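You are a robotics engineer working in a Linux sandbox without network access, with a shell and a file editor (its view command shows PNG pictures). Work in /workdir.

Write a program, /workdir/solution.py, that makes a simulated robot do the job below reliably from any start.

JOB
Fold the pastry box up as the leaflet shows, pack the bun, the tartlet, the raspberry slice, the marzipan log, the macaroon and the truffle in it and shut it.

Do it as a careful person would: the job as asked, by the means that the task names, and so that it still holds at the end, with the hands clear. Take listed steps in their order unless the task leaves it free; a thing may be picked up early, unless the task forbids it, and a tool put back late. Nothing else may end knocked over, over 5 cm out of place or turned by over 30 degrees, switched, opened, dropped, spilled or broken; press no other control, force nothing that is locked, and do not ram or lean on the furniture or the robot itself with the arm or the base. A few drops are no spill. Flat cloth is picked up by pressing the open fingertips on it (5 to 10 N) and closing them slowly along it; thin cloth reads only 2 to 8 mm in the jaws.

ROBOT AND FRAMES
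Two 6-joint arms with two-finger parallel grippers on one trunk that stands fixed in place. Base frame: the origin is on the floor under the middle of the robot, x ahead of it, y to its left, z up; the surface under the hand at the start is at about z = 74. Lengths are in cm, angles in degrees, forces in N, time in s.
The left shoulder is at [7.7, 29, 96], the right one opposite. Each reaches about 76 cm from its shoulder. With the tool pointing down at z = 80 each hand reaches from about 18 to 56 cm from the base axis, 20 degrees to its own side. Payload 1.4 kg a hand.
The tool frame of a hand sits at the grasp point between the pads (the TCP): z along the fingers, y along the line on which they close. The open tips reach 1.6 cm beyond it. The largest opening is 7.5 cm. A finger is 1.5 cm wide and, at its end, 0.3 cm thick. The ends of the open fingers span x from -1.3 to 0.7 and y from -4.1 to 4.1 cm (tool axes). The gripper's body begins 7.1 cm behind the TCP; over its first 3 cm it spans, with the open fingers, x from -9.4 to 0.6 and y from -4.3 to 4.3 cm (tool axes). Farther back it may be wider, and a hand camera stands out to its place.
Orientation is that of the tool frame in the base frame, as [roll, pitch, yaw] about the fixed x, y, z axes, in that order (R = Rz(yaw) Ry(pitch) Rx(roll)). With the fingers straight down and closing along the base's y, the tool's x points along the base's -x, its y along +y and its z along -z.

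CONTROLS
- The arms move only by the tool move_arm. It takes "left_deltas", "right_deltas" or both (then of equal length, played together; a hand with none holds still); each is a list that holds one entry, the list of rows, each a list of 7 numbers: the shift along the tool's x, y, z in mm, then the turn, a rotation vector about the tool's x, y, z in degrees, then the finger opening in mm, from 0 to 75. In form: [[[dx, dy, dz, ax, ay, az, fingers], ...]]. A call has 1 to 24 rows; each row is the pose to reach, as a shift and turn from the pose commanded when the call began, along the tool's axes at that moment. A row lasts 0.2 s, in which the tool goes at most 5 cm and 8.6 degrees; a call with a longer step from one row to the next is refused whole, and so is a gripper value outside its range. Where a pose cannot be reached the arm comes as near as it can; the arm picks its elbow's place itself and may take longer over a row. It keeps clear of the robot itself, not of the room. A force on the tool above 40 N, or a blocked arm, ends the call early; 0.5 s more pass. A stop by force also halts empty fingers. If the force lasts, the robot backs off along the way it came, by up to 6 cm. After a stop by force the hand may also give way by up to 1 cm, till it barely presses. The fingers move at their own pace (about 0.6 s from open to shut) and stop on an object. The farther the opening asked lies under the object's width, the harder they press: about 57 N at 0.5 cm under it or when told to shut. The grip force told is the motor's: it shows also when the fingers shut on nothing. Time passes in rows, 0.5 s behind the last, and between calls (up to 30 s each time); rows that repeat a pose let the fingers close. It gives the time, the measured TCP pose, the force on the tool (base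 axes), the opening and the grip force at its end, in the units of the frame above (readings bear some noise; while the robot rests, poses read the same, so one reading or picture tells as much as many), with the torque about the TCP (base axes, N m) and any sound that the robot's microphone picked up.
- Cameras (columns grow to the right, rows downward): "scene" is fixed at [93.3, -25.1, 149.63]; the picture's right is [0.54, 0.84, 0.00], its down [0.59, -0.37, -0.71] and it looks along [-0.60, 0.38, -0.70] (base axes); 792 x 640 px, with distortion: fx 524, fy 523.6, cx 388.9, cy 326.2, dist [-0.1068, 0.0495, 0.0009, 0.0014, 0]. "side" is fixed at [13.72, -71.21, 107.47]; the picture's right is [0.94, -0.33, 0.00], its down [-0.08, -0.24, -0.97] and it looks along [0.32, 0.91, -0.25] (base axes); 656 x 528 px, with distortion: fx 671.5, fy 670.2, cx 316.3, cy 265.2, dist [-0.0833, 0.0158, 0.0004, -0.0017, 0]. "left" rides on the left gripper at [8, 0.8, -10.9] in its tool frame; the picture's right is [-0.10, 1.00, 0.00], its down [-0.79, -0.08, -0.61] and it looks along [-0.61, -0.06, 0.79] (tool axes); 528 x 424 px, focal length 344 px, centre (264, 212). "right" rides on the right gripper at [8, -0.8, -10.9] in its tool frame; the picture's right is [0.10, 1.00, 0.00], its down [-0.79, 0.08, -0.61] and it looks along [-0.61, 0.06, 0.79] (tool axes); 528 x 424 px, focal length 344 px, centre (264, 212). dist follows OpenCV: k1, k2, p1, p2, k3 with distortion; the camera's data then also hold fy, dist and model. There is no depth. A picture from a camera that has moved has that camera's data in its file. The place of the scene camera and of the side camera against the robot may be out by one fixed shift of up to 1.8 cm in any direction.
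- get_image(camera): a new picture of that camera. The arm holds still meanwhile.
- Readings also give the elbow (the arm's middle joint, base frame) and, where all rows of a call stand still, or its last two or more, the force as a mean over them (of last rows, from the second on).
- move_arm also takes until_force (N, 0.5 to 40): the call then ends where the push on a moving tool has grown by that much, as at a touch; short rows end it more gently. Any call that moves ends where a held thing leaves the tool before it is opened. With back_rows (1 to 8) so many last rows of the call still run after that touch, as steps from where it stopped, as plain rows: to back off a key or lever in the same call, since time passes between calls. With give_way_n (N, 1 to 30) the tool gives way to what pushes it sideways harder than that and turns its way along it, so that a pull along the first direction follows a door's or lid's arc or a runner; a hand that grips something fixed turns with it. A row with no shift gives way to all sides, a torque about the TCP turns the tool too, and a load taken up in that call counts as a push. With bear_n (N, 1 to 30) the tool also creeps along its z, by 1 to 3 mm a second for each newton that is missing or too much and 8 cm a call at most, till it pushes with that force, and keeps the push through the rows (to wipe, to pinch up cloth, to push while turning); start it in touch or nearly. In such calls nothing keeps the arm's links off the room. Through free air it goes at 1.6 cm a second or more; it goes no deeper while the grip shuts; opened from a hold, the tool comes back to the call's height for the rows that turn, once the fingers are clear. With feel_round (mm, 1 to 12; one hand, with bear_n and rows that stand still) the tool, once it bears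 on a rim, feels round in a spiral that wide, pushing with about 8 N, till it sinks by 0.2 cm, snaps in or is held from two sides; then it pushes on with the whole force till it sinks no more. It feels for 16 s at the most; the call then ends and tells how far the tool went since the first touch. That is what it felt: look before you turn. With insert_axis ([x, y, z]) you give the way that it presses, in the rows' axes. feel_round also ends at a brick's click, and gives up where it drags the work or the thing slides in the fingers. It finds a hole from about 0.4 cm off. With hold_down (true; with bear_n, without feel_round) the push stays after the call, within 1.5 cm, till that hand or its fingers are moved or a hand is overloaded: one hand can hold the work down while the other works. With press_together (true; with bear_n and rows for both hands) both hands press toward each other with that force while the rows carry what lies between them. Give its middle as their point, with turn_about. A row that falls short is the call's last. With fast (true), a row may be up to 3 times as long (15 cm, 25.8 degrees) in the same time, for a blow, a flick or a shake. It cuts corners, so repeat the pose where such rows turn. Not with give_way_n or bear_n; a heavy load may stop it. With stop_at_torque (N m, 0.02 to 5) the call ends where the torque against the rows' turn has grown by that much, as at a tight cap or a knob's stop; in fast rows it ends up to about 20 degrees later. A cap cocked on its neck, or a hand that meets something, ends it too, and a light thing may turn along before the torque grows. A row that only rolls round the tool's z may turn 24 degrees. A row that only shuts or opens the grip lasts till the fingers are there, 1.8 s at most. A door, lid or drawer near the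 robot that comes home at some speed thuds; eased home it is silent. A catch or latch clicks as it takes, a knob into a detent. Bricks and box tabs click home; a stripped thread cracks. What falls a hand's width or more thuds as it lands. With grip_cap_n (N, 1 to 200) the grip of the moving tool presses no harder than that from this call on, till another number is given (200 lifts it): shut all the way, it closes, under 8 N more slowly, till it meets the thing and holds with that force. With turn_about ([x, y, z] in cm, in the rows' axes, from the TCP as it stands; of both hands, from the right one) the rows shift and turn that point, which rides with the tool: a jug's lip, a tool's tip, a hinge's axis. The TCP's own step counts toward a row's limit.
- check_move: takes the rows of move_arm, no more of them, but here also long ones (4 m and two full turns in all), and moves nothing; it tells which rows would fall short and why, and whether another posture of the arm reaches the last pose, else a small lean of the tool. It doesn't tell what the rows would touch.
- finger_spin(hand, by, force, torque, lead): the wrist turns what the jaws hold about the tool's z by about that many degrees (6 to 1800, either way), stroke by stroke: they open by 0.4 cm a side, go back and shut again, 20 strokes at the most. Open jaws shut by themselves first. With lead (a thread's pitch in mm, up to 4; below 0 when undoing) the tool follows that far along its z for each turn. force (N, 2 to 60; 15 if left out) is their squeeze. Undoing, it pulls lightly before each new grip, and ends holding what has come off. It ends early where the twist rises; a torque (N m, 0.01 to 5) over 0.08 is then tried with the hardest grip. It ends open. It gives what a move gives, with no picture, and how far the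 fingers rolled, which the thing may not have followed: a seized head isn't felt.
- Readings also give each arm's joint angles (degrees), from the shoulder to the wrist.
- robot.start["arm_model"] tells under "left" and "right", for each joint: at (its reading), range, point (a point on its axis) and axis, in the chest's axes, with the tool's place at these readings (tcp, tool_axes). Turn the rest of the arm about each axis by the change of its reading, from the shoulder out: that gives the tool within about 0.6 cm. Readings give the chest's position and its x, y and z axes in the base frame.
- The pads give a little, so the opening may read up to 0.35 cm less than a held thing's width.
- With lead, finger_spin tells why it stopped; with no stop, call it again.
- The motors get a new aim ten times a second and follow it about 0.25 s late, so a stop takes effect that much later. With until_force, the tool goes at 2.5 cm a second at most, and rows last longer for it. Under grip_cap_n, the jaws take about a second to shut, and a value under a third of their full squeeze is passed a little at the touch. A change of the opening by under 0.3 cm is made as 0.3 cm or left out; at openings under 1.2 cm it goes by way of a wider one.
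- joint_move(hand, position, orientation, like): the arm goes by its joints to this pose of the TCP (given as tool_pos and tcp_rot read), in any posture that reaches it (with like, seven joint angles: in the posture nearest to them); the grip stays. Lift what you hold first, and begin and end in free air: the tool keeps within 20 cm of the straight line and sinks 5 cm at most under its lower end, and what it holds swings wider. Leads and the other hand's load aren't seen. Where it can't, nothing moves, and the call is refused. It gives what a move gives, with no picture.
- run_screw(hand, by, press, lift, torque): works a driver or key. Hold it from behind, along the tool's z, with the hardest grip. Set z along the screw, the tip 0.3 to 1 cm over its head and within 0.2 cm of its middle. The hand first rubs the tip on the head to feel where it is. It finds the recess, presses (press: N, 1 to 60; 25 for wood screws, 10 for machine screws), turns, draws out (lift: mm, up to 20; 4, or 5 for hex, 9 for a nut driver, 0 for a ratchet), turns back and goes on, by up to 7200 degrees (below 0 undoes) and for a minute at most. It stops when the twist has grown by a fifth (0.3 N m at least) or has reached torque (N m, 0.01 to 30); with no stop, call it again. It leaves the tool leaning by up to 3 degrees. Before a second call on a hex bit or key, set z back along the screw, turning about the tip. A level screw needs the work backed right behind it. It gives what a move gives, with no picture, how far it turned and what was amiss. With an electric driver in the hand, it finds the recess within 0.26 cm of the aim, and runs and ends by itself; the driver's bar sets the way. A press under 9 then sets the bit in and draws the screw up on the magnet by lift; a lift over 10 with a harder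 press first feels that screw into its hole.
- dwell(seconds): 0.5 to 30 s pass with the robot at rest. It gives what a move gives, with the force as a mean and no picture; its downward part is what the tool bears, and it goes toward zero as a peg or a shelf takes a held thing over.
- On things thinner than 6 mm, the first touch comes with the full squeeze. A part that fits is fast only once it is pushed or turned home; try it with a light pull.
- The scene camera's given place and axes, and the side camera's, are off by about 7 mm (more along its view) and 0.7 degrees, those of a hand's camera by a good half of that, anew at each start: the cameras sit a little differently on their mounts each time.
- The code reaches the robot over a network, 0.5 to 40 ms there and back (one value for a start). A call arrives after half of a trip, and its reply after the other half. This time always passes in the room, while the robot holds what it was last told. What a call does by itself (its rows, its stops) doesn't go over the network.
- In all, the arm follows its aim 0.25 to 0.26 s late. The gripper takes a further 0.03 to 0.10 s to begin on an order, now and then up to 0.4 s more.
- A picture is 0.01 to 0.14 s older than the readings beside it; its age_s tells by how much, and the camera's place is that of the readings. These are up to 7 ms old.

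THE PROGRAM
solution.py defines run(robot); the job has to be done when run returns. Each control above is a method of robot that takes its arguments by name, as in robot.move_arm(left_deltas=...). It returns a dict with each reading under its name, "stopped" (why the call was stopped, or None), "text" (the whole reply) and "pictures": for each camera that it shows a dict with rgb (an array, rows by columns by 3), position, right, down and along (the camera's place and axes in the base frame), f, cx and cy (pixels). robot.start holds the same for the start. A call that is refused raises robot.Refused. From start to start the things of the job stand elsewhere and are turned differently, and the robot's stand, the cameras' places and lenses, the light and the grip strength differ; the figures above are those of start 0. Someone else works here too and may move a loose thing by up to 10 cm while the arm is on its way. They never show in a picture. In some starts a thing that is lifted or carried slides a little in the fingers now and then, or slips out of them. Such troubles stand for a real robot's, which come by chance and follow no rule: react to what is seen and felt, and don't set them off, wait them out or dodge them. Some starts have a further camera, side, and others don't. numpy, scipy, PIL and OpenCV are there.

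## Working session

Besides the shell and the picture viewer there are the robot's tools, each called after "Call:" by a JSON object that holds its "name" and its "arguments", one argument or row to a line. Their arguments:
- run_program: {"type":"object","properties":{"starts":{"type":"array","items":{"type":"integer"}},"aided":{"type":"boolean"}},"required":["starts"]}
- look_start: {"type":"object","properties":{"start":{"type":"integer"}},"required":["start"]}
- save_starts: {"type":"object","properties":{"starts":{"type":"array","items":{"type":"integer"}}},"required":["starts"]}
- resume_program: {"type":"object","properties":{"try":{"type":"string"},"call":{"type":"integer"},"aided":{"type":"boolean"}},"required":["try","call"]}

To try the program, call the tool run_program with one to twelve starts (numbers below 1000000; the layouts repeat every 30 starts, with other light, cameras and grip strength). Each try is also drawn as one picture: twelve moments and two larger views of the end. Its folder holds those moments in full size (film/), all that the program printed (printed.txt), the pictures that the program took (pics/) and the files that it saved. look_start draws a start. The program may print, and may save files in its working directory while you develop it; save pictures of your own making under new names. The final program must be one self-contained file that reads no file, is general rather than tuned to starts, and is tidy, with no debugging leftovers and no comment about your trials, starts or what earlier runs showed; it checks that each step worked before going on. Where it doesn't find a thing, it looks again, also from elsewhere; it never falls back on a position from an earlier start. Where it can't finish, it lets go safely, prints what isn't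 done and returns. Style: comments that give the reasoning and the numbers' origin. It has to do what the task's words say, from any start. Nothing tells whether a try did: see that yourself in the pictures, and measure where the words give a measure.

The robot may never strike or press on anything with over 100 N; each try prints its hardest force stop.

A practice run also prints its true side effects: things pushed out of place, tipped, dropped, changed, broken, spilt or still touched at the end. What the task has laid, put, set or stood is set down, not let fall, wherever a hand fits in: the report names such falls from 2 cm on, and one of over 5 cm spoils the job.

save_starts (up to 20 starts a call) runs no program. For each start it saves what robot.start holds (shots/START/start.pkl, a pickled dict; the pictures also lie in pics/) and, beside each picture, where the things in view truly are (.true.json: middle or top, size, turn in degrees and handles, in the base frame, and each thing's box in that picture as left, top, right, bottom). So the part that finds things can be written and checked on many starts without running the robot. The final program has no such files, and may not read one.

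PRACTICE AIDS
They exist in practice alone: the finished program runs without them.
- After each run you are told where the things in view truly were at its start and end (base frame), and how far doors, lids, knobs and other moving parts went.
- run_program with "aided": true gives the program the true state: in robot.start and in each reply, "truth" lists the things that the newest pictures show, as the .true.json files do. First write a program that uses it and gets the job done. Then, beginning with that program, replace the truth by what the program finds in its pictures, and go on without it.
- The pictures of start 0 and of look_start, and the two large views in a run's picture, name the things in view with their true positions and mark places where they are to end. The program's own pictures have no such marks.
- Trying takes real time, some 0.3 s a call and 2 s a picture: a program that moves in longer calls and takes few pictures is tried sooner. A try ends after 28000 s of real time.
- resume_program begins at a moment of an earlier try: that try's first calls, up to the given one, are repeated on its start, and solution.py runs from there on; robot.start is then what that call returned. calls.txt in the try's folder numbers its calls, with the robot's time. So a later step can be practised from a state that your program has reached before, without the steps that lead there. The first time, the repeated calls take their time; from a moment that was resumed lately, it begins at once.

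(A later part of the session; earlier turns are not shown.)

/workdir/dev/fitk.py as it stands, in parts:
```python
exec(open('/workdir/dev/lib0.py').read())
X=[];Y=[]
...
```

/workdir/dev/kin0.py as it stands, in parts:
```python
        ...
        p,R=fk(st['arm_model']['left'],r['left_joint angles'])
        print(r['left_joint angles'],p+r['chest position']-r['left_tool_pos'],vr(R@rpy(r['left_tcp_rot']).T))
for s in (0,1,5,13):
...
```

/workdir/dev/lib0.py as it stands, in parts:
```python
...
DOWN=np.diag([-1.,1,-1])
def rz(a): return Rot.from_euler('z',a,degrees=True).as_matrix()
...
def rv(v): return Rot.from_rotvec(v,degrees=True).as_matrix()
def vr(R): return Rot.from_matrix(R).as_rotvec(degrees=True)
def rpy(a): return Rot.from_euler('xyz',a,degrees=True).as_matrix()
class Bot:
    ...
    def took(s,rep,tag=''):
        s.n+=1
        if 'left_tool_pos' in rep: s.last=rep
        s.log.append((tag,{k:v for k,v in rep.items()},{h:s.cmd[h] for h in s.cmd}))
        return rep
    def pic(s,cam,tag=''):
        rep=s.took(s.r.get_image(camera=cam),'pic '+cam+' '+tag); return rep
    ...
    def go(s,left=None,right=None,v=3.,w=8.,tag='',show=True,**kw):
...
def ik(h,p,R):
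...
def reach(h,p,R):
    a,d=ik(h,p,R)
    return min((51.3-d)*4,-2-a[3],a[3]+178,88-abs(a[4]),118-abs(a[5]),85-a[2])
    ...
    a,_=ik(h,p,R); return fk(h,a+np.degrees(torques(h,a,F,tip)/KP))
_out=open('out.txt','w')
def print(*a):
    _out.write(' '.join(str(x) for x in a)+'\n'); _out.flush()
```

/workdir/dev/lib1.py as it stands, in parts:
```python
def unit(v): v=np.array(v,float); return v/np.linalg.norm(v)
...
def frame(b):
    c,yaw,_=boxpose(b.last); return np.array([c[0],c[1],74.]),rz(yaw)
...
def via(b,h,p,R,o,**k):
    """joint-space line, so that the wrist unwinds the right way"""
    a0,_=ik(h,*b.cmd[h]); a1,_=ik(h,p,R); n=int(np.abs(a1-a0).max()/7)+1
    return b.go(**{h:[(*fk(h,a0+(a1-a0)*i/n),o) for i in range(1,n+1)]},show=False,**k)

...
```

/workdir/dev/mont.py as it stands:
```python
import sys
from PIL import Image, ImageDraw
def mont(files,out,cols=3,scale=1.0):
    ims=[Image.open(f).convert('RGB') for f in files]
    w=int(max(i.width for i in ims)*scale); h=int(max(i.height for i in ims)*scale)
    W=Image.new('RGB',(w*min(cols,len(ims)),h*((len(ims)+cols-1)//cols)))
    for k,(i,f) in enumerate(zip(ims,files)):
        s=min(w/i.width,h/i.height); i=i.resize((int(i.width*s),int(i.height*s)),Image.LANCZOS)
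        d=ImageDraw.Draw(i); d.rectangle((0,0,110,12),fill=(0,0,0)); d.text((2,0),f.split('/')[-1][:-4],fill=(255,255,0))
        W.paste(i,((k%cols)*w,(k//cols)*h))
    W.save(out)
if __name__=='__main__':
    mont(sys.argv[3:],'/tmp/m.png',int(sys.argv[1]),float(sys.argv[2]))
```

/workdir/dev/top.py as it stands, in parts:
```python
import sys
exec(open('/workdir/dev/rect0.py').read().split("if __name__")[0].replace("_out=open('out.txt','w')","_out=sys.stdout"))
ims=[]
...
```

```bash
cd /workdir; cut -c1-190 runs/019*/out.txt
```

```text
press     tip [ 0.24 -0.09 -0.06] z [ 0.01  0.   -1.  ] o 7.5 g 0.0 F [ 1.12 -1.08 12.1 ] T [0.18 0.05 0.  ] [None] [45.7, 24.9, 74.1] -1.0 0
dragged   tip [-1.03  1.44 -0.09] z [-0.06  0.02 -1.  ] o 7.5 g 0.0 F [ 6.51 -1.96 11.3 ] T [-0.22  0.01  0.09] [None] [40.3, 28.3, 74.1] -3.0 0
up        tip [0.47 0.91 8.95] z [-0.01  0.01 -1.  ] o 7.5 g 0.0 F [ 0.38  0.42 -1.  ] T [ 0.06 -0.01 -0.04] [None] [40.3, 28.3, 74.1] -3.0 0
== right side sg 1 5 5 call 7
level 0.3 0.29
close    A 5.09 -0.16 B 0.59 -0.24 roll 0.6 o 4.5 g 15.7 F -3 23 ang [0.1] 40.6 28.3 -3.0
roll 9   A 4.67 0.46 B 0.25 -0.16 roll 7.7 o 4.46 g 13.9 F 4 25 ang [7.9] 40.6 28.3 -3.0
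roll 17  A 4.22 1.20 B -0.06 -0.04 roll 15.8 o 4.46 g 13.9 F 4 28 ang [16.4] 40.6 28.3 -3.0
held     A 4.23 1.24 B -0.06 0.00 roll 15.8 o 4.46 g 13.7 F 3 26 ang [16.4] 40.6 28.3 -3.0
back     A 7.70 2.01 B 0.20 1.91 roll 0.5 o 7.5 g 0.0 F -10 0 ang [2.8] 40.6 28.3 -3.0
close    A 5.30 -0.16 B 0.68 -0.24 roll 0.8 o 4.62 g 12.8 F 5 22 ang [2.9] 41.1 28.3 -3.0
roll 15  A 4.53 1.02 B 0.07 -0.07 roll 13.4 o 4.59 g 11.3 F 3 26 ang [15.5] 41.1 28.3 -3.0
STOPPED stopped in row 4 (left hand): the arm was blocked (hand on something outside); the commanded pose is now the measured one
roll 30  A 4.40 3.69 B 0.65 1.39 roll 31.2 o 4.4 g 9.0 F -1 6 ang [32.1] 41.2 28.3 -3.0
held     A 4.45 3.71 B 0.69 1.41 roll 31.2 o 4.4 g 9.2 F -3 5 ang [32.0] 41.2 28.3 -3.0
back     A 6.67 0.55 B -0.79 0.77 roll -2.0 o 7.47 g 0.1 F -9 -0 ang [13.6] 40.9 28.3 -4.0
close    A 5.02 -0.40 B 0.43 -0.44 roll 0.3 o 4.59 g 16.4 F 6 24 ang [13.6] 41.5 28.3 -4.0
roll 15  A 4.28 0.56 B -0.13 -0.47 roll 12.8 o 4.53 g 13.2 F 4 27 ang [27.7] 41.5 28.3 -4.0
STOPPED stopped in row 4 (left hand): the arm was blocked (hand on something outside); the commanded pose is now the measured one
roll 30  A 4.34 3.64 B 0.66 1.39 roll 31.1 o 4.31 g 8.3 F -6 6 ang [44.4] 41.6 28.4 -4.0
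STOPPED stopped in row 11 (left hand): the force on the tool passed its limit at 40 N (the readings are from after the stop); the commanded pose is now the measured one
roll 45  A 3.40 4.62 B 0.60 1.80 roll 44.9 o 3.97 g 0.0 F -7 12 ang [24.6] 41.6 28.5 -5.0
back     A 7.90 0.49 B 0.43 0.63 roll -1.4 o 7.47 g 0.1 F -7 2 ang [20.1] 41.8 28.6 -5.0
grip      tip [15.77 -0.63  1.26] z [ 0.02  0.   -1.  ] o 0.0 g 34.4 F [-22.23   0.08   3.1 ] T [-0.06 -2.26  0.14] [6.9] [43.5, 28.9, 75.3] -6.0 7
STOPPED stopped in row 11 (left hand): the arm was blocked (hand on something outside); the commanded pose is now the measured one
top 141   tip [ 7.66 -0.43 -0.96] z [ 0.76 -0.01 -0.65] o 0.0 g 34.5 F [3.7  0.19 0.3 ] T [ 0.01 -0.05  0.  ] [5.2] [43.6, 29.0, 75.0] -6.0 5
free      tip [ 8.48 -0.3   7.41] z [-0.06 -0.   -1.  ] o 4.0 g 0.1 F [ 8.04  0.18 -0.5 ] T [ 0.01  0.01 -0.06] [14.6] [43.3, 29.3, 74.1] -7.0 0
== left side sg -1 -11 -9 call 38
level 3.4 0.53
close    A 4.82 0.44 B 0.46 0.15 roll 0.5 o 4.37 g 0.7 F -3 24 ang [0.2] 43.0 29.3 -8.0
roll 9   A 2.83 0.36 B 0.70 -0.06 roll 7.6 o 2.17 g 0.1 F -3 22 ang [0.2] 42.7 29.2 -8.0
back     A 9.31 2.46 B 1.87 1.49 roll 4.0 o 7.5 g 0.0 F 1 0 ang [0.2] 42.3 29.3 -8.0
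close    A 4.83 0.47 B 0.47 0.18 roll 0.4 o 4.37 g 0.1 F -5 22 ang [0.2] 42.0 29.2 -9.0
roll 15  A 2.47 0.43 B 0.44 -0.16 roll 12.9 o 2.11 g 0.1 F -2 20 ang [0.2] 41.8 29.2 -9.0
back     A 9.49 2.68 B 2.06 1.67 roll 4.4 o 7.5 g 0.1 F -4 -2 ang [0.2] 41.5 29.3 -9.0
close    A 4.22 0.40 B 0.42 0.19 roll -0.3 o 3.81 g 0.1 F -1 23 ang [0.2] 41.2 29.2 -9.0
roll 15  A 2.08 0.35 B 0.30 -0.18 roll 13.2 o 1.86 g 0.1 F -3 18 ang [0.2] 40.9 29.2 -10.0
back     A 9.25 2.74 B 1.85 1.75 roll 4.2 o 7.47 g 0.1 F -4 -3 ang [0.2] 40.6 29.2 -10.0
close    A 4.72 0.51 B 0.65 0.22 roll 0.6 o 4.09 g 0.2 F -1 21 ang [0.2] 40.1 29.1 -10.0
roll 15  A 2.55 0.52 B 0.50 -0.09 roll 13.2 o 2.14 g 0.0 F -1 18 ang [0.2] 39.9 29.1 -10.0
back     A 9.55 2.76 B 2.13 1.75 roll 4.3 o 7.5 g 0.2 F -5 -2 ang [0.2] 39.5 29.2 -11.0
grip      tip [-12.45  -0.1    1.53] z [ 0.13 -0.01 -0.99] o 0.0 g 44.5 F [ 1.25 -0.16 -0.5 ] T [-0.    0.06  0.02] [0.2] [39.5, 29.2, 74.1] -11.0 0
STOPPED stopped in row 11 (left hand): the force on the tool passed its limit at 40 N (the readings are from after the stop); the commanded pose is now the measured one
top 141   tip [-9.1  -0.5  -0.45] z [-0.77 -0.03 -0.64] o 0.0 g 44.7 F [ 3.35  0.04 -1.  ] T [0.06 0.03 0.05] [0.2] [39.6, 29.2, 74.2] -11.0 0
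free      tip [-9.41  0.19  9.24] z [-0.06 -0.03 -1.  ] o 4.0 g 0.1 F [-5.18  0.42 -0.4 ] T [ 0.01 -0.07 -0.02] [0.2] [40.0, 29.2, 74.1] -11.0 0
== right back ear call 68 -57 10
top 142 reach [10, 34]
grip      tip [ 9.59 12.19  1.06] z [ 0.01 -0.02 -1.  ] o 0.0 g 44.5 F [ 0.22 -0.06  0.9 ] T [-0.04  0.05  0.04] [-0.8] [40.0, 29.2, 74.1] -11.0 0
ear 71    tip [ 5.42 10.46  0.44] z [-0.01  0.04 -1.  ] o 0.0 g 44.1 F [ 5.91  2.16 -0.7 ] T [-0.07  0.01 -0.04] [-1.0, 14.9] [39.7, 29.1, 74.1] -10.0 0
ear 142   tip [6.12 5.86 0.25] z [-0.02  0.04 -1.  ] o 0.0 g 44.2 F [ 4.37  2.17 -0.6 ] T [-0.03  0.08 -0.08] [-1.0, 14.9] [39.7, 28.5, 74.1] -11.0 0
held      tip [6.09 5.86 0.23] z [-0.03  0.04 -1.  ] o 0.0 g 44.4 F [1.54 1.01 1.4 ] T [-0.01  0.03 -0.03] [-1.0, 14.9] [39.7, 28.5, 74.1] -11.0 0
free      tip [4.99 8.84 8.02] z [-0.01 -0.02 -1.  ] o 2.01 g 0.0 F [ 6.25  1.93 -1.3 ] T [ 0.08 -0.08  0.06] [-1.0, 14.9] [39.6, 28.7, 74.1] -11.0 0
== left back ear call 76 46 -61
top 142 reach [51, 46]
grip      tip [-9.16  9.93  0.96] z [ 0.   -0.02 -1.  ] o 0.0 g 44.6 F [-0.49  0.41  0.7 ] T [ 0.04  0.01 -0.02] [0.3] [39.6, 28.7, 74.1] -11.0 0
ear 71    tip [-6.38  9.88  0.54] z [ 0.01  0.04 -1.  ] o 0.0 g 44.3 F [ 4.41  3.   -1.3 ] T [-0.06  0.06  0.09] [0.3, 0.2] [39.6, 28.7, 74.1] -11.0 0
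ear 142   tip [-7.8   7.11  0.58] z [-0.01  0.02 -1.  ] o 0.0 g 43.7 F [ 5.15  1.31 -3.1 ] T [0.05 0.05 0.08] [0.3, 0.2] [39.6, 28.7, 74.1] -11.0 0
held      tip [-7.78  7.    0.57] z [-0.01  0.01 -1.  ] o 0.0 g 44.4 F [ 1.51  0.09 -1.2 ] T [0.03 0.07 0.  ] [0.3, 0.2] [39.6, 28.7, 74.1] -11.0 0
free      tip [-7.07  8.17  8.29] z [-0.01 -0.02 -1.  ] o 2.01 g 0.1 F [-1.22 -1.05 -2.  ] T [ 0.06 -0.1   0.06] [0.3, 0.2] [39.6, 28.7, 74.1] -11.0 0
== left front ear call 84 37 -60
top 142 reach [37, 43]
grip      tip [-9.03 -9.99  1.25] z [ 0.   -0.03 -1.  ] o 0.0 g 44.8 F [-0.29  0.45  1.1 ] T [-0.02  0.03  0.02] [0.3] [39.6, 28.7, 74.1] -11.0 0
ear 71    tip [-7.01 -9.78  1.  ] z [ 0.01 -0.09 -1.  ] o 0.0 g 44.4 F [ 0.86 -1.26 -1.2 ] T [-0.05 -0.03 -0.06] [0.3, 0.2] [39.6, 28.7, 74.1] -11.0 0
ear 142   tip [-8.14 -6.96  0.99] z [-0.01 -0.08 -1.  ] o 0.0 g 44.4 F [ 3.47  0.47 -1.8 ] T [ 0.03  0.03 -0.07] [0.3, 0.2] [39.6, 28.7, 74.1] -11.0 0
held      tip [-8.2  -6.95  0.98] z [-0.01 -0.08 -1.  ] o 0.0 g 44.0 F [ 2.65  0.01 -1.  ] T [-0.    0.06 -0.01] [0.3, 0.2] [39.6, 28.7, 74.1] -11.0 0
free      tip [-7.47 -7.87  8.89] z [-0.01 -0.03 -1.  ] o 2.01 g 0.0 F [ 0.41 -0.53 -1.5 ] T [-0.03 -0.08  0.06] [0.3, 0.2] [39.6, 28.7, 74.1] -11.0 0
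== right front ear call 92 -59 24
top 142 reach [24, 43]
grip      tip [  9.01 -12.74   1.7 ] z [ 0.   -0.03 -1.  ] o 0.0 g 44.5 F [ 0.37 -0.34  1.3 ] T [-0.04  0.    0.  ] [0.7] [39.6, 28.7, 74.1] -11.0 0
ear 71    tip [  4.06 -10.61   0.66] z [-0.02 -0.08 -1.  ] o 0.0 g 44.1 F [ 5.14 -0.22 -3.1 ] T [-0.02  0.03  0.06] [0.7, 14.9] [39.6, 28.7, 74.1] -11.0 0
ear 142   tip [ 4.94 -5.93  0.32] z [-0.04 -0.09 -0.99] o 0.0 g 44.2 F [-2.57  0.11  1.7 ] T [ 0.02 -0.04  0.09] [0.7, 14.9] [39.8, 28.8, 74.1] -11.0 0
held      tip [ 4.94 -5.9   0.36] z [-0.04 -0.09 -0.99] o 0.0 g 44.7 F [-0.75 -0.35 -0.1 ] T [-0.04  0.06  0.06] [0.7, 15.0] [39.8, 28.8, 74.1] -11.0 0
free      tip [ 3.9  -8.41  8.84] z [-0.01 -0.03 -1.  ] o 2.01 g 0.0 F [ 2.02  0.6  -2.6 ] T [-0.02 -0.09  0.04] [0.7, 15.0] [39.8, 28.8, 74.1] -11.0 0
```

```bash
cd /workdir; cat > dev/stops.py <<'E'
import sys,glob
exec(open('/workdir/dev/lib0.py').read().replace("_out=open('out.txt','w')","_out=sys.stdout"))
for d in sys.argv[1:]:
    L=pickle.load(open(glob.glob(f'/workdir/runs/{d}*/log.pkl')[0],'rb'))
    prev=None
    for i,(tag,r,cmd) in enumerate(L):
        if 'left_tool_pos' not in r: continue
        p=np.array(r['left_tool_pos']);R=rpy(r['left_tcp_rot']);c,Rc=cmd['left']
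        e=np.linalg.norm(p-c); a=np.linalg.norm(vr(R.T@Rc))
        line=f"{d} {i} r={np.hypot(p[0]-6,p[1]-30):.0f} err {e:.1f} {a:.0f} F {r['left_force']} dq {np.round(ik('left',c,Rc)[0]-ik('left',p,R)[0])} step {0 if prev is None else np.linalg.norm(c-prev):.1f} {(r['stopped'] or '')[:70]}"
        if r['stopped'] or e>8.5: print(line)
        prev=c
E
python dev/stops.py 019 018 017 | cut -c1-200 | head -60; sed -n 10,30p runs/019*/calls.txt | cut -c1-150
```

```text
019 14 r=46 err 10.1 14 F [4.3, -1.1, 25.2] dq [-0.  7.  5.  1. -6.  1.] step 3.4 
019 15 r=45 err 12.3 20 F [4.1, -1.0, 27.6] dq [-0.  7.  5.  6. -5.  2.] step 3.3 
019 16 r=45 err 12.3 20 F [3.0, -1.2, 26.4] dq [-0.  8.  5.  6. -5.  2.] step 0.0 
019 21 r=46 err 11.7 18 F [3.0, -0.6, 25.6] dq [-0.  8.  5.  5. -5.  1.] step 5.4 
019 22 r=45 err 17.4 31 F [-0.6, 0.3, 6.0] dq [-0.  9.  5. 16. -6.  3.] step 5.7 stopped in row 4 (left hand): the arm was blocked (hand on something o
019 28 r=46 err 11.4 18 F [3.7, -0.7, 26.6] dq [-0.  7.  6.  4. -5.  2.] step 5.6 
019 29 r=46 err 17.6 31 F [-6.4, 0.4, 6.1] dq [ 0.  9.  6. 15. -6.  3.] step 5.7 stopped in row 4 (left hand): the arm was blocked (hand on something o
019 30 r=45 err 21.0 38 F [-7.1, -0.1, 11.8] dq [ 0. 11.  5. 22. -6.  4.] step 3.8 stopped in row 11 (left hand): the force on the tool passed its limit 
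019 34 r=44 err 4.7 10 F [3.7, -0.2, 0.3] dq [-0. -1.  2.  9.  0.  1.] step 9.0 stopped in row 11 (left hand): the arm was blocked (hand on something 
019 64 r=26 err 3.5 7 F [3.3, -0.6, -1.0] dq [-0.  4. -6. -1.  0. -6.] step 7.9 stopped in row 11 (left hand): the force on the tool passed its limit 
018 55 r=34 err 8.7 18 F [0.8, 4.4, 24.8] dq [ -1.   5.   3.   1. -17.   5.] step 2.1 
018 56 r=34 err 8.8 19 F [-0.3, 4.8, 23.2] dq [ -1.   5.   3.   1. -17.   5.] step 0.0 
018 78 r=19 err 0.5 16 F [-1.1, 0.3, 1.5] dq [  7. -11.  14. -16.  -8.  -8.] step 4.8 stopped in row 5 (left hand): the arm was blocked (hand on something o
018 85 r=20 err 0.6 8 F [-2.3, -1.6, 1.7] dq [ 3. -6.  6. -7. -5. -4.] step 4.1 stopped in row 5 (left hand): the arm was blocked (hand on something o
018 91 r=22 err 11.5 25 F [-3.8, -1.8, 22.7] dq [ -0.   3.  -0. -27.  -3.   2.] step 5.1 
018 92 r=22 err 11.5 25 F [-1.5, -1.1, 24.3] dq [ -0.   3.  -0. -26.  -2.   4.] step 0.0 
018 93 r=19 err 0.9 17 F [-2.2, 0.3, 2.3] dq [  5. -10.  12. -16.  -9.  -7.] step 13.8 stopped in row 7 (left hand): the arm was blocked (hand on something o
018 96 r=21 err 8.6 50 F [-2.6, 4.6, 26.9] dq [-20.  54. -65.  57.  21.  28.] step 7.9 
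018 102 r=33 err 3.8 5 F [0.1, 0.3, 3.9] dq [-1.  5.  1. -6.  5.  1.] step 6.4 stopped in row 10 (left hand): the force on the tool passed its limit 
018 139 r=21 err 3.5 9 F [3.0, -1.7, 5.8] dq [ 0.  4.  1. -3. -9. -1.] step 2.6 stopped in row 8 (left hand): the force on the tool passed its limit a
018 145 r=18 err 0.4 10 F [-2.5, 0.8, 5.7] dq [-4. -7.  8. -9.  5.  5.] step 3.0 stopped in row 4 (left hand): the arm was blocked (hand on something o
018 150 r=17 err 0.5 12 F [-3.3, 0.5, 2.6] dq [ -5.  -7.   8. -10.   7.   6.] step 3.3 stopped in row 4 (left hand): the arm was blocked (hand on something o
018 156 r=20 err 1.8 3 F [3.0, -1.1, -1.1] dq [-4. -2.  3.  0.  3.  4.] step 1.5 stopped in row 4 (left hand): the force on the tool passed its limit a
018 169 r=43 err 9.4 16 F [0.4, 0.0, 27.0] dq [-0.  7.  3.  4.  7. -1.] step 3.9 
018 174 r=43 err 9.3 15 F [4.5, 1.0, 27.5] dq [-1.  7.  4.  3.  7. -0.] step 3.5 
018 175 r=42 err 11.3 20 F [1.8, 2.3, 26.3] dq [-1.  7.  4.  7.  6. -1.] step 3.2 
018 176 r=42 err 11.3 20 F [2.6, 1.4, 26.3] dq [-1.  7.  4.  7.  6. -1.] step 0.0 
018 181 r=43 err 10.5 18 F [3.3, 2.1, 27.9] dq [-1.  7.  4.  6.  6. -1.] step 5.9 
018 182 r=43 err 17.0 33 F [-1.9, 0.1, 3.8] dq [-1.  7.  4. 21.  3. -3.] step 5.9 stopped in row 4 (left hand): the arm was blocked (hand on something o
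018 187 r=41 err 10.1 16 F [5.2, 1.7, 27.1] dq [-0.  6.  5.  4.  6. -1.] step 5.5 
018 188 r=42 err 16.8 32 F [-4.3, 1.4, 7.7] dq [-1.  7.  5. 19.  4. -2.] step 6.1 stopped in row 4 (left hand): the arm was blocked (hand on something o
018 189 r=41 err 19.9 38 F [-1.6, 0.7, 2.4] dq [-0. 10.  4. 23.  3. -5.] step 4.1 stopped in row 13 (left hand): the arm was blocked (hand on something 
018 190 r=41 err 3.8 45 F [-2.0, 1.9, 7.8] dq [  4.  21. -60.  84.  -7.  -0.] step 23.0 stopped in row 9 (left hand): the force on the tool passed its limit a
017 42 r=39 err 9.2 15 F [-1.6, -3.0, 26.5] dq [ 1.  7.  4. -2. 13. -5.] step 1.1 
017 43 r=39 err 10.2 18 F [-2.1, -2.0, 28.1] dq [ 0.  7.  3. -3. 17. -6.] step 1.2 
017 51 r=39 err 9.2 15 F [-0.1, -2.2, 25.7] dq [ 1.  7.  3. -2. 14. -5.] step 1.1 
017 52 r=39 err 10.1 18 F [-1.3, -2.1, 28.2] dq [ 0.  7.  3. -3. 17. -6.] step 1.1 
10 20.9 s move_arm
11 23.3 s move_arm
12 24.4 s move_arm
13 27.8 s move_arm
14 30.0 s move_arm
15 31.1 s move_arm
16 32.3 s move_arm
17 38.8 s dwell
18 41.5 s move_arm
19 42.5 s move_arm
20 45.8 s move_arm
21 48.1 s move_arm
22 49.3 s move_arm
23 51.6 s move_arm
24 58.2 s dwell
25 62.3 s move_arm
26 63.2 s move_arm
27 66.6 s move_arm
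28 69.3 s move_arm
29 70.5 s move_arm
30 72.3 s move_arm
```

```bash
cd /workdir; ls runs/019*/pics | grep png; python dev/mont.py 3 1 runs/019*/pics/00[07]_left.png runs/019*/pics/038_left.png runs/017*/pics/*_left.png; ls runs/017*/pics | grep png
```

```text
000_left.png
000_right.png
000_scene.png
000_side.png
009_left.png
052_left.png
090_left.png
100_left.png
110_left.png
120_left.png
130_left.png
131_scene.png
000_left.png
000_right.png
000_scene.png
000_side.png
079_left.png
091_left.png
102_left.png
103_side.pngTraceback (most recent call last):
  File "/workdir/dev/mont.py", line 13, in <module>
    mont(sys.argv[3:],'/tmp/m.png',int(sys.argv[1]),float(sys.argv[2]))
    ~~~~^^^^^^^^^^^^^^^^^^^^^^^^^^^^^^^^^^^^^^^^^^^^^^^^^^^^^^^^^^^^^^^
  File "/workdir/dev/mont.py", line 4, in mont
    ims=[Image.open(f).convert('RGB') for f in files]
         ~~~~~~~~~~^^^
    fp = builtins.open(filename, "rb")
FileNotFoundError: [Errno 2] No such file or directory: 'runs/019*/pics/038_left.png'
```

View /tmp/m.png

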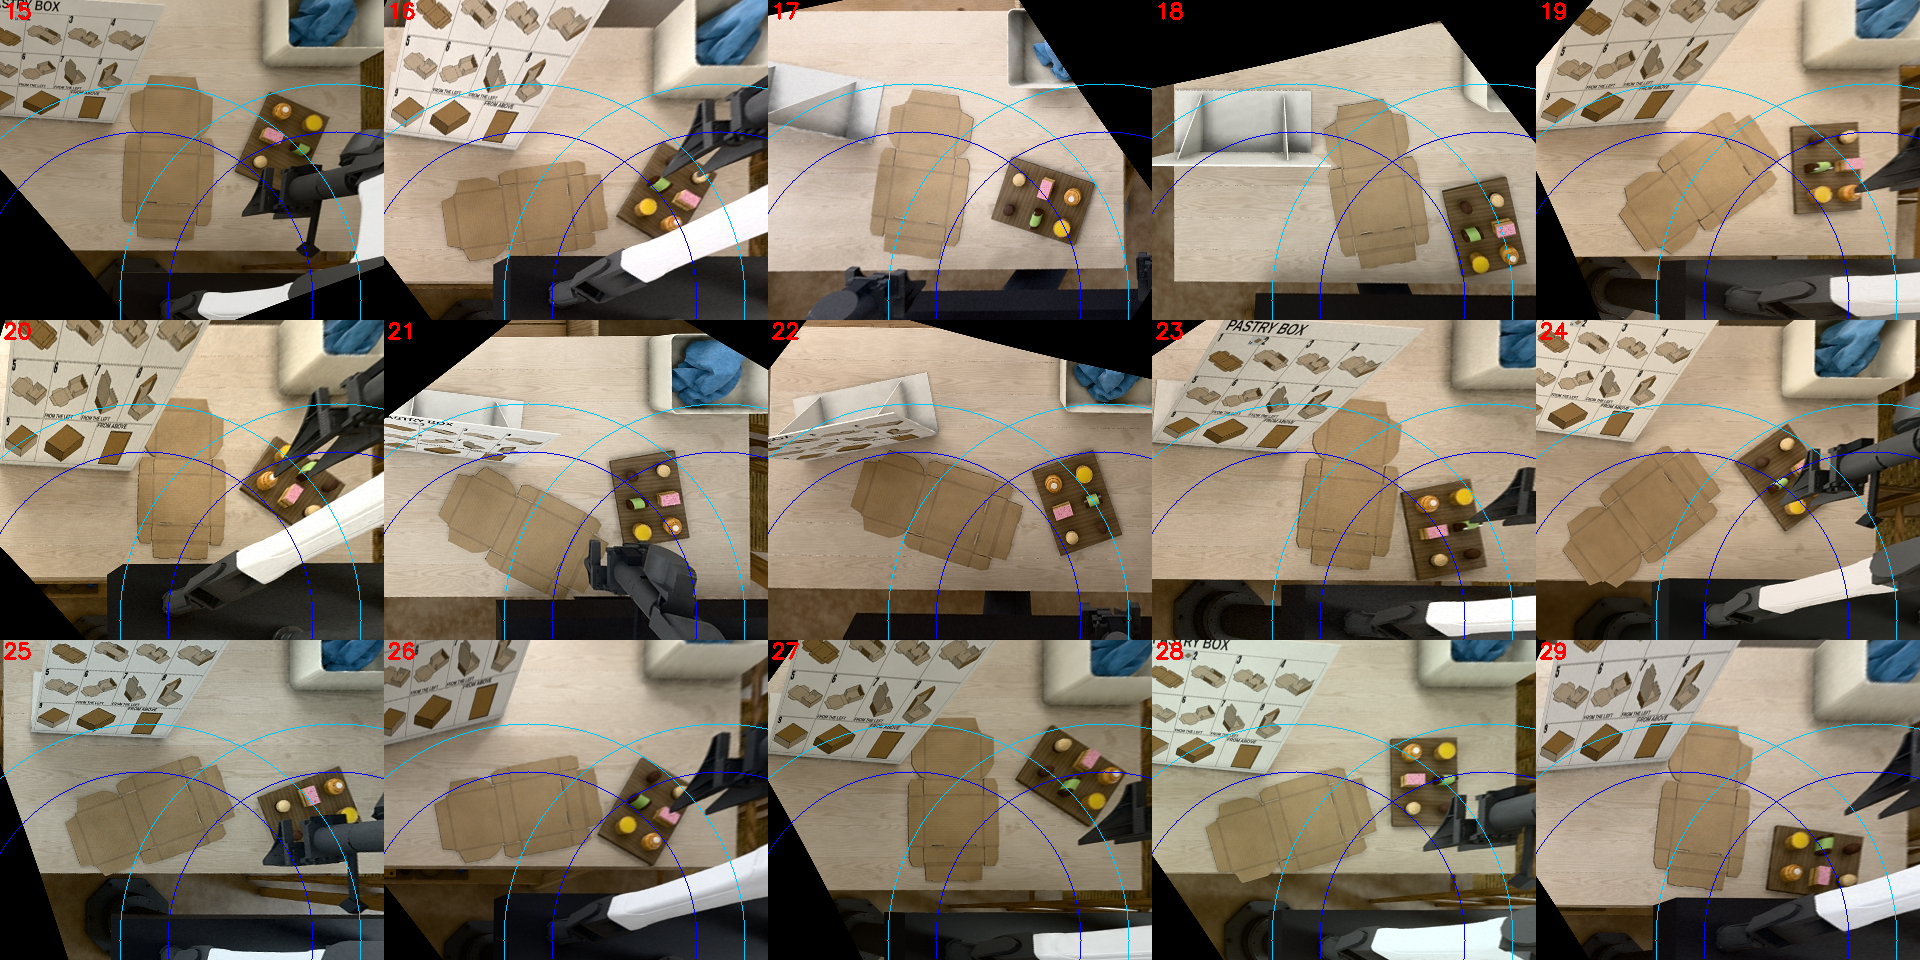

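```bash
cd /workdir; python dev/mont.py 3 1 runs/019*/pics/009_left.png runs/019*/pics/052_left.png runs/017*/pics/*_left.png
```

```text
(no output)
```

View /tmp/m.png

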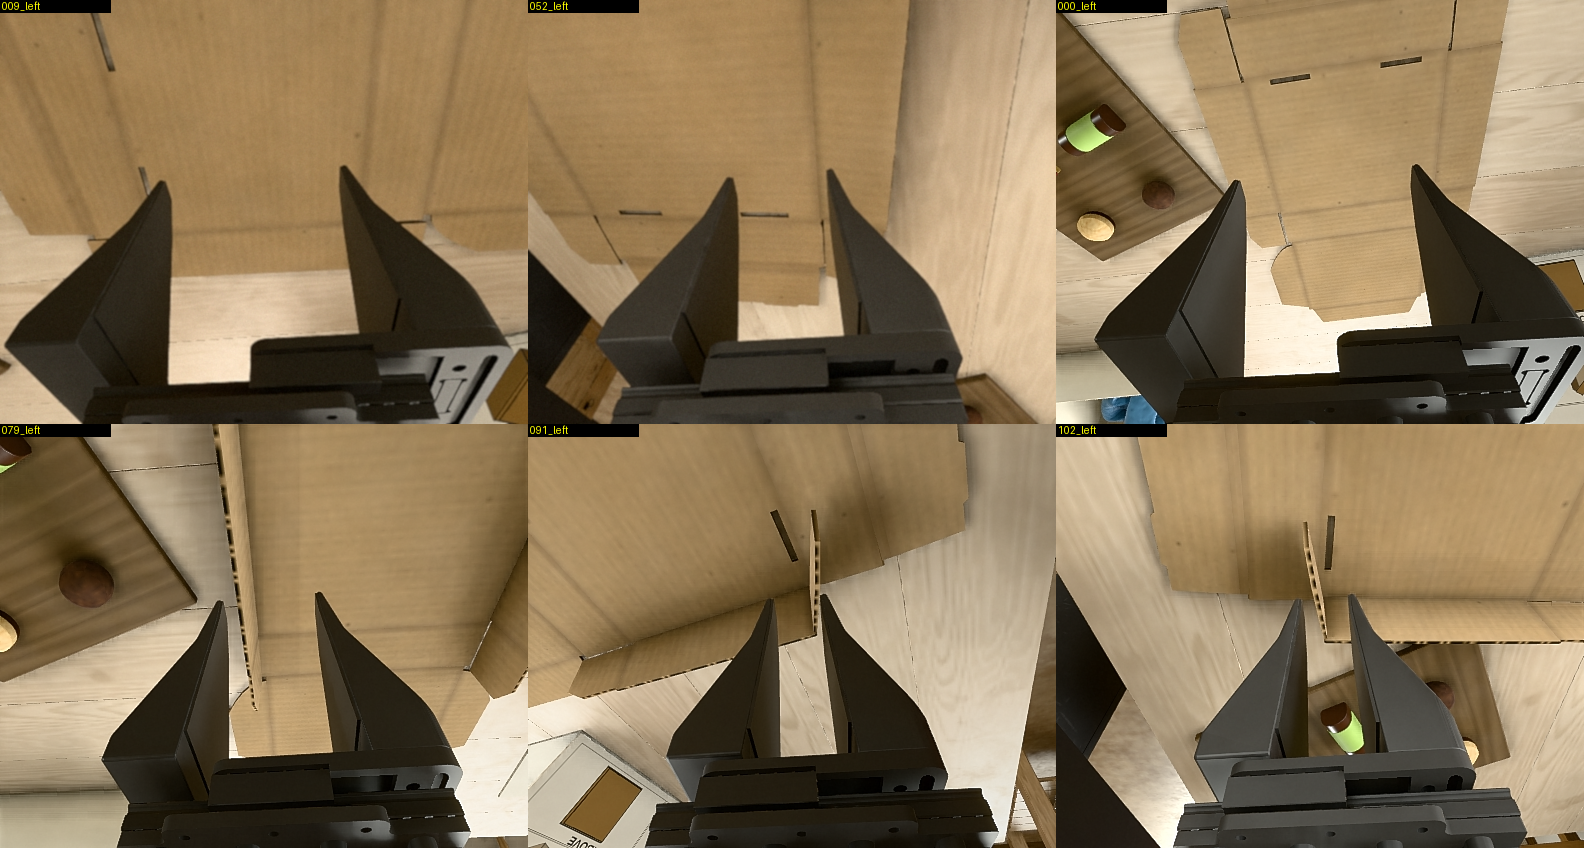

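```bash
cd /workdir; cat > dev/e11.py <<'E'
def main(robot,b):
    rng=np.random.default_rng(1)
    b.go(right=[([25,-35,100],DOWN,75)],show=False)
    c,Rb=frame(b); h='left'; poses=[]
    while len(poses)<44:
        lean=rng.uniform(0,42)*(len(poses)%2); az=rng.uniform(0,2*np.pi)
        R=rv(lean*np.array([np.cos(az),np.sin(az),0]))@rz(rng.uniform(-125,125))@DOWN
        tgt=c+Rb@[rng.uniform(-9,9),rng.uniform(-14,24),0]
        look=R@unit([-.45,0,.89]); cam=tgt-look*rng.uniform(26,38); p=cam-R@[8,0,-10.9]
        if look[2]>-.6 or p[2]<82 or p[2]>98 or not 28<p[0]<50 or p[1]<0 or reach(h,p,R)<5: continue
        a,_=ik(h,p,R); W=p-R@[4.4,0,16.63]
        if np.hypot(W[0]-6,W[1]-30)<22 or W[0]>52 or cam[2]<86 or cam[0]>56 or (p+R@[-9.4,0,-7])[2]<82: continue
        poses.append((p,R,a))
    cur=ik(h,*b.cmd[h])[0]
    while poses:
        i=min(range(len(poses)),key=lambda i:np.abs(poses[i][2]-cur).max()); p,R,cur=poses.pop(i)
        via(b,h,p,R,[75,75,40,0][len(poses)%4]); b.pic(h)
    b.pic('scene')
E
cat dev/lib0.py dev/lib1.py dev/lib2.py dev/e11.py > solution.py
```

```text
(no output)
```

Call:
{"name": "run_program", "arguments": {
  "starts": [13,26,25],
  "aided": true
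}}

```text
start 13: the program ran to its end; ended at 79 s after 90 calls; force stops 0; side effects: none; picture: runs/020_start13/film.png
truly, at the start (base frame, cm): pastry box middle [45.7, 24.9, 74.1], turned -1.0 degrees; bun middle [53.2, -25.6, 75.8], turned 120.0 degrees; pastry box inside top [45.7, 25.0, 74.3], turned -1.0 degrees; tartlet middle [48.4, -17.3, 75.6], turned 120.0 degrees; raspberry slice middle [60.6, -21.3, 75.7], turned 120.0 degrees; marzipan log middle [55.7, -13.0, 75.9], turned 120.0 degrees; macaroon middle [67.9, -17.0, 75.9], turned 120.0 degrees; truffle middle [63.1, -8.7, 75.9], turned 120.0 degrees; pastry box left front ear middle [33.9, 14.4, 74.1], turned to -0.0 degrees (shut 90.0, open 0.0); pastry box inner wall middle [45.3, 8.9, 74.1], turned to -0.0 degrees (shut 90.0, open 0.0); pastry box wall top middle [45.3, 11.5, 74.1], turned to -0.0 degrees (shut 90.0, open 0.0); pastry box front wall middle [45.4, 14.3, 74.1], turned to -0.0 degrees (shut 90.0, open 0.0); pastry box left side middle [34.1, 25.2, 74.1], turned to 0.0 degrees (shut 90.0, open 0.0); pastry box right front ear middle [57.0, 13.8, 74.1], turned to -0.0 degrees (shut 90.0, open 0.0); pastry box left back ear middle [34.4, 35.7, 74.1], turned to 0.0 degrees (shut 90.0, open 0.0); pastry box right side middle [57.2, 24.6, 74.1], turned to 0.0 degrees (shut 90.0, open 0.0)
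truly, at the end (base frame, cm): pastry box middle [45.7, 24.9, 74.1], turned -1.0 degrees; bun middle [53.2, -25.6, 75.8], turned 120.0 degrees; pastry box inside top [45.7, 25.0, 74.3], turned -1.0 degrees; tartlet middle [48.4, -17.3, 75.6], turned 120.0 degrees; raspberry slice middle [60.6, -21.3, 75.7], turned 120.0 degrees; marzipan log middle [55.7, -13.0, 75.9], turned 120.0 degrees; macaroon middle [67.9, -17.0, 75.9], turned 120.0 degrees; truffle middle [63.1, -8.7, 75.9], turned 120.0 degrees; pastry box left side middle [34.1, 25.2, 74.1], turned to 0.0 degrees (shut 90.0, open 0.0); pastry box left front ear middle [33.9, 14.4, 74.1], turned to -0.0 degrees (shut 90.0, open 0.0); pastry box front wall middle [45.4, 14.3, 74.1], turned to -0.0 degrees (shut 90.0, open 0.0); pastry box wall top middle [45.3, 11.5, 74.1], turned to -0.0 degrees (shut 90.0, open 0.0); pastry box left back ear middle [34.4, 35.7, 74.1], turned to 0.0 degrees (shut 90.0, open 0.0); pastry box inner wall middle [45.3, 8.9, 74.1], turned to -0.0 degrees (shut 90.0, open 0.0); pastry box back wall middle [46.0, 35.4, 74.1], turned to -0.0 degrees (shut 90.0, open 0.0); pastry box right side middle [57.2, 24.6, 74.1], turned to 0.0 degrees (shut 90.0, open 0.0)
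truly, parts that move: pastry box left front ear turns from 90 (shut) to 0 (open) degrees: -0 at the start, -0 to -0 on the way, -0 at the end; pastry box inner wall turns from 90 (shut) to 0 (open) degrees: -0 at the start, -0 to -0 on the way, -0 at the end; pastry box wall top turns from 90 (shut) to 0 (open) degrees: -0 at the start, -0 to -0 on the way, -0 at the end; pastry box front wall turns from 90 (shut) to 0 (open) degrees: -0 at the start, -0 to -0 on the way, -0 at the end; pastry box left side turns from 90 (shut) to 0 (open) degrees: 0 at the start, 0 to 0 on the way, 0 at the end; pastry box right front ear turns from 90 (shut) to 0 (open) degrees: -0 at the start, -0 to -0 on the way, -0 at the end; pastry box left back ear turns from 90 (shut) to 0 (open) degrees: 0 at the start, 0 to 0 on the way, 0 at the end; pastry box right side turns from 90 (shut) to 0 (open) degrees: 0 at the start, 0 to 0 on the way, 0 at the end

start 26: the program ran to its end; ended at 77 s after 91 calls; force stops 0; side effects: none; picture: runs/020_start26/film.png
truly, at the start (base frame, cm): pastry box middle [46.3, 25.8, 74.1], turned 11.0 degrees; bun middle [34.9, -7.4, 75.8], turned 61.0 degrees; pastry box inside top [46.3, 25.9, 74.3], turned 11.0 degrees; tartlet middle [39.6, 1.0, 75.6], turned 61.0 degrees; raspberry slice middle [42.4, -11.5, 75.7], turned 61.0 degrees; marzipan log middle [47.0, -3.1, 75.9], turned 61.0 degrees; macaroon middle [49.8, -15.6, 75.9], turned 61.0 degrees; truffle middle [54.5, -7.2, 75.9], turned 61.0 degrees; pastry box left front ear middle [37.0, 13.0, 74.1], turned to -0.0 degrees (shut 90.0, open 0.0); pastry box left side middle [34.9, 23.6, 74.1], turned to 0.0 degrees (shut 90.0, open 0.0); pastry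 box front wall middle [48.3, 15.4, 74.1], turned to -0.0 degrees (shut 90.0, open 0.0); pastry box wall top middle [48.9, 12.7, 74.1], turned to -0.0 degrees (shut 90.0, open 0.0); pastry box left back ear middle [32.9, 33.9, 74.1], turned to 0.0 degrees (shut 90.0, open 0.0); pastry box inner wall middle [49.4, 10.1, 74.1], turned to -0.0 degrees (shut 90.0, open 0.0); pastry box back wall middle [44.3, 36.2, 74.1], turned to -0.0 degrees (shut 90.0, open 0.0); pastry board middle [44.7, -7.3, 74.4], turned 61.0 degrees
truly, at the end (base frame, cm): pastry box middle [46.3, 25.8, 74.1], turned 11.0 degrees; bun middle [34.9, -7.4, 75.8], turned 61.0 degrees; pastry box inside top [46.3, 25.9, 74.3], turned 11.0 degrees; tartlet middle [39.6, 1.0, 75.6], turned 61.0 degrees; raspberry slice middle [42.4, -11.5, 75.7], turned 61.0 degrees; marzipan log middle [47.0, -3.1, 75.9], turned 61.0 degrees; macaroon middle [49.8, -15.6, 75.9], turned 61.0 degrees; truffle middle [54.5, -7.2, 75.9], turned 61.0 degrees; pastry box back wall middle [44.3, 36.2, 74.1], turned to -0.0 degrees (shut 90.0, open 0.0); pastry box right back ear middle [55.6, 38.3, 74.1], turned to 0.0 degrees (shut 90.0, open 0.0); pastry box lid middle [42.3, 46.0, 74.1], turned to 0.0 degrees (shut 90.0, open 0.0); pastry box right lid wing middle [52.6, 48.4, 74.1], turned to 0.0 degrees (shut 90.0, open 0.0); pastry box right side middle [57.6, 28.0, 74.1], turned to 0.0 degrees (shut 90.0, open 0.0); pastry box left back ear middle [32.9, 33.9, 74.1], turned to 0.0 degrees (shut 90.0, open 0.0); pastry box left lid wing middle [31.9, 44.3, 74.1], turned to 0.0 degrees (shut 90.0, open 0.0); pastry box lid flap middle [40.5, 55.4, 74.1], turned to 0.0 degrees (shut 90.0, open 0.0)
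truly, parts that move: pastry box left front ear turns from 90 (shut) to 0 (open) degrees: -0 at the start, -0 to -0 on the way, -0 at the end; pastry box left side turns from 90 (shut) to 0 (open) degrees: 0 at the start, 0 to 0 on the way, 0 at the end; pastry box front wall turns from 90 (shut) to 0 (open) degrees: -0 at the start, -0 to -0 on the way, -0 at the end; pastry box wall top turns from 90 (shut) to 0 (open) degrees: -0 at the start, -0 to -0 on the way, -0 at the end; pastry box left back ear turns from 90 (shut) to 0 (open) degrees: 0 at the start, 0 to 0 on the way, 0 at the end; pastry box inner wall turns from 90 (shut) to 0 (open) degrees: -0 at the start, -0 to -0 on the way, -0 at the end; pastry box back wall turns from 90 (shut) to 0 (open) degrees: -0 at the start, -0 to -0 on the way, -0 at the end; pastry box right front ear turns from 90 (shut) to 0 (open) degrees: -0 at the start, -0 to -0 on the way, -0 at the end

start 25: the program ran to its end; ended at 78 s after 90 calls; force stops 0; side effects: none; picture: runs/020_start25/film.png
truly, at the start (base frame, cm): pastry box middle [47.8, 22.2, 74.1], turned 19.0 degrees; bun middle [54.7, -27.2, 75.8], turned -159.0 degrees; pastry box inside top [47.7, 22.4, 74.3], turned 19.0 degrees; tartlet middle [45.7, -30.6, 75.6], turned -159.0 degrees; raspberry slice middle [51.7, -19.3, 75.7], turned -159.0 degrees; marzipan log middle [42.7, -22.7, 75.9], turned -159.0 degrees; macaroon middle [48.6, -11.3, 75.9], turned -159.0 degrees; truffle middle [39.7, -14.7, 75.9], turned -159.0 degrees; pastry box left front ear middle [40.4, 8.2, 74.1], turned to -0.0 degrees (shut 90.0, open 0.0); pastry board middle [47.2, -21.0, 74.4], turned -159.0 degrees; pastry box left side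 middle [36.8, 18.4, 74.1], turned to 0.0 degrees (shut 90.0, open 0.0); pastry box left back ear middle [33.4, 28.3, 74.1], turned to 0.0 degrees (shut 90.0, open 0.0); pastry box front wall middle [51.3, 12.2, 74.1], turned to -0.0 degrees (shut 90.0, open 0.0); pastry box wall top middle [52.2, 9.6, 74.1], turned to -0.0 degrees (shut 90.0, open 0.0); pastry box inner wall middle [53.0, 7.1, 74.1], turned to 0.0 degrees (shut 90.0, open 0.0); pastry box back wall middle [44.3, 32.2, 74.1], turned to -0.0 degrees (shut 90.0, open 0.0)
truly, at the end (base frame, cm): pastry box middle [47.8, 22.2, 74.1], turned 19.0 degrees; bun middle [54.7, -27.2, 75.8], turned -159.0 degrees; pastry box inside top [47.7, 22.4, 74.3], turned 19.0 degrees; tartlet middle [45.7, -30.6, 75.6], turned -159.0 degrees; raspberry slice middle [51.7, -19.3, 75.7], turned -159.0 degrees; marzipan log middle [42.7, -22.7, 75.9], turned -159.0 degrees; macaroon middle [48.6, -11.3, 75.9], turned -159.0 degrees; truffle middle [39.7, -14.7, 75.9], turned -159.0 degrees; pastry box left side middle [36.8, 18.4, 74.1], turned to 0.0 degrees (shut 90.0, open 0.0); pastry box left front ear middle [40.4, 8.2, 74.1], turned to -0.0 degrees (shut 90.0, open 0.0); pastry box left back ear middle [33.4, 28.3, 74.1], turned to 0.0 degrees (shut 90.0, open 0.0); pastry box front wall middle [51.3, 12.2, 74.1], turned to -0.0 degrees (shut 90.0, open 0.0); pastry box wall top middle [52.2, 9.6, 74.1], turned to -0.0 degrees (shut 90.0, open 0.0); pastry box back wall middle [44.3, 32.2, 74.1], turned to -0.0 degrees (shut 90.0, open 0.0); pastry box inner wall middle [53.0, 7.1, 74.1], turned to 0.0 degrees (shut 90.0, open 0.0); pastry box left lid wing middle [30.9, 38.5, 74.1], turned to 0.0 degrees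 (shut 90.0, open 0.0)
truly, parts that move: pastry box left front ear turns from 90 (shut) to 0 (open) degrees: -0 at the start, -0 to -0 on the way, -0 at the end; pastry box left side turns from 90 (shut) to 0 (open) degrees: 0 at the start, 0 to 0 on the way, 0 at the end; pastry box left back ear turns from 90 (shut) to 0 (open) degrees: 0 at the start, 0 to 0 on the way, 0 at the end; pastry box front wall turns from 90 (shut) to 0 (open) degrees: -0 at the start, -0 to -0 on the way, -0 at the end; pastry box wall top turns from 90 (shut) to 0 (open) degrees: -0 at the start, -0 to -0 on the way, -0 at the end; pastry box inner wall turns from 90 (shut) to 0 (open) degrees: 0 at the start, 0 to 0 on the way, 0 at the end; pastry box back wall turns from 90 (shut) to 0 (open) degrees: -0 at the start, -0 to -0 on the way, -0 at the end; pastry box left lid wing turns from 90 (shut) to 0 (open) degrees: 0 at the start, 0 to 0 on the way, 0 at the end
```

```bash
cd /workdir; cat runs/02[012]*/out.txt | cut -c1-200; python dev/mont.py 6 .6 $(ls runs/021*/pics/*_left.png | head -24)
```

```text
ls: cannot access 'runs/021*/pics/*_left.png': No such file or directory
Traceback (most recent call last):
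  File "/workdir/dev/mont.py", line 13, in <module>
    mont(sys.argv[3:],'/tmp/m.png',int(sys.argv[1]),float(sys.argv[2]))
    ~~~~^^^^^^^^^^^^^^^^^^^^^^^^^^^^^^^^^^^^^^^^^^^^^^^^^^^^^^^^^^^^^^^
  File "/workdir/dev/mont.py", line 5, in mont
    w=int(max(i.width for i in ims)*scale); h=int(max(i.height for i in ims)*scale)
          ~~~^^^^^^^^^^^^^^^^^^^^^^
ValueError: max() iterable argument is empty
```

View /tmp/m.png

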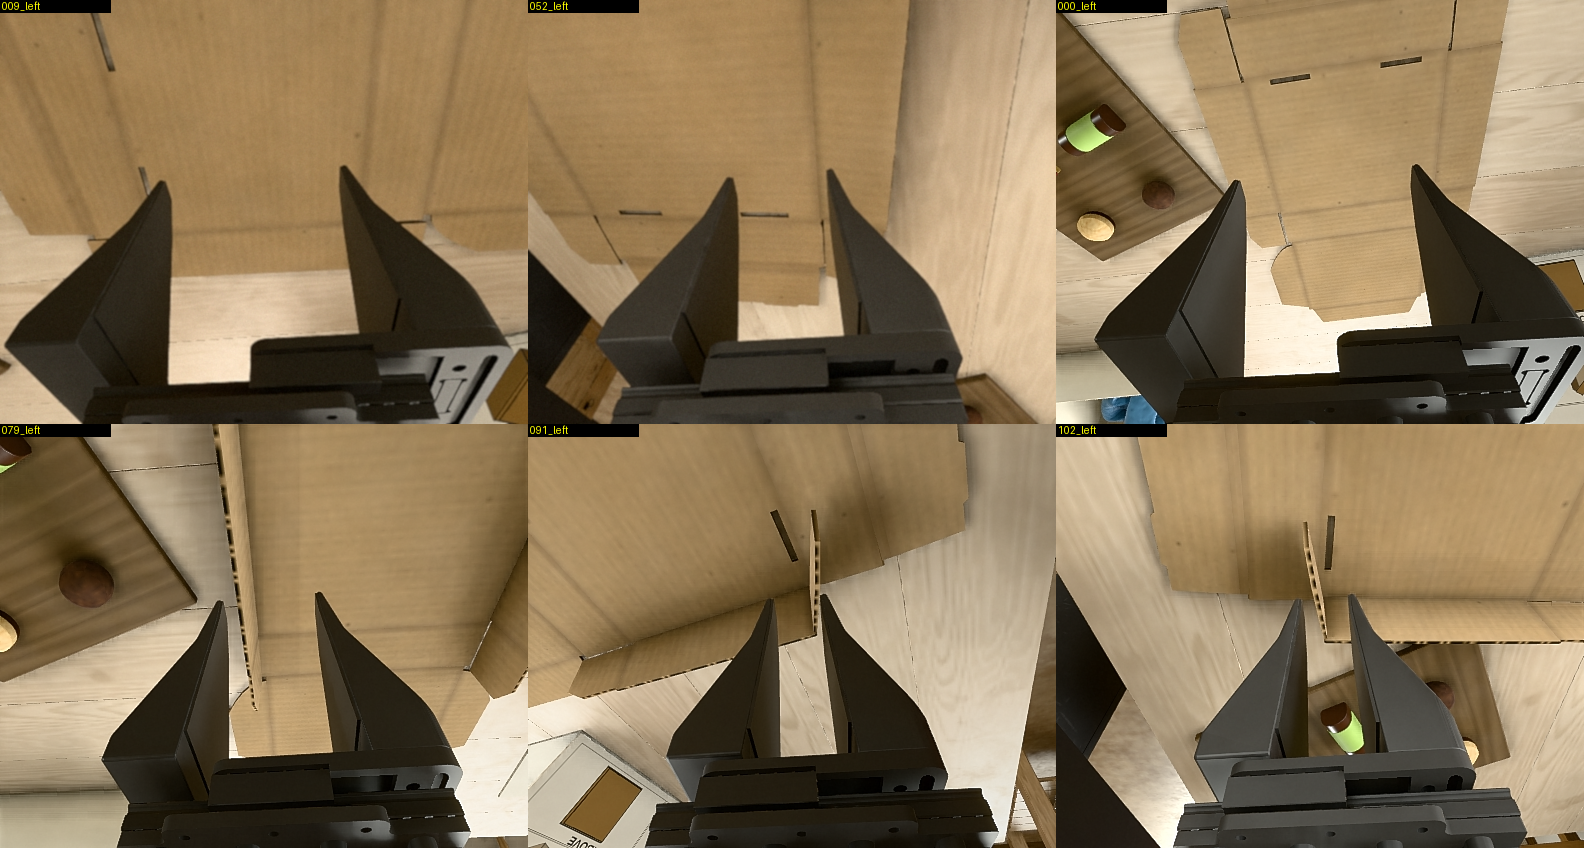

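```bash
cd /workdir; cat runs/020*/out.txt | cut -c1-200; python dev/mont.py 6 .6 $(ls runs/020_start26/pics/*_left.png | head -24)
```

```text
(no output)
```

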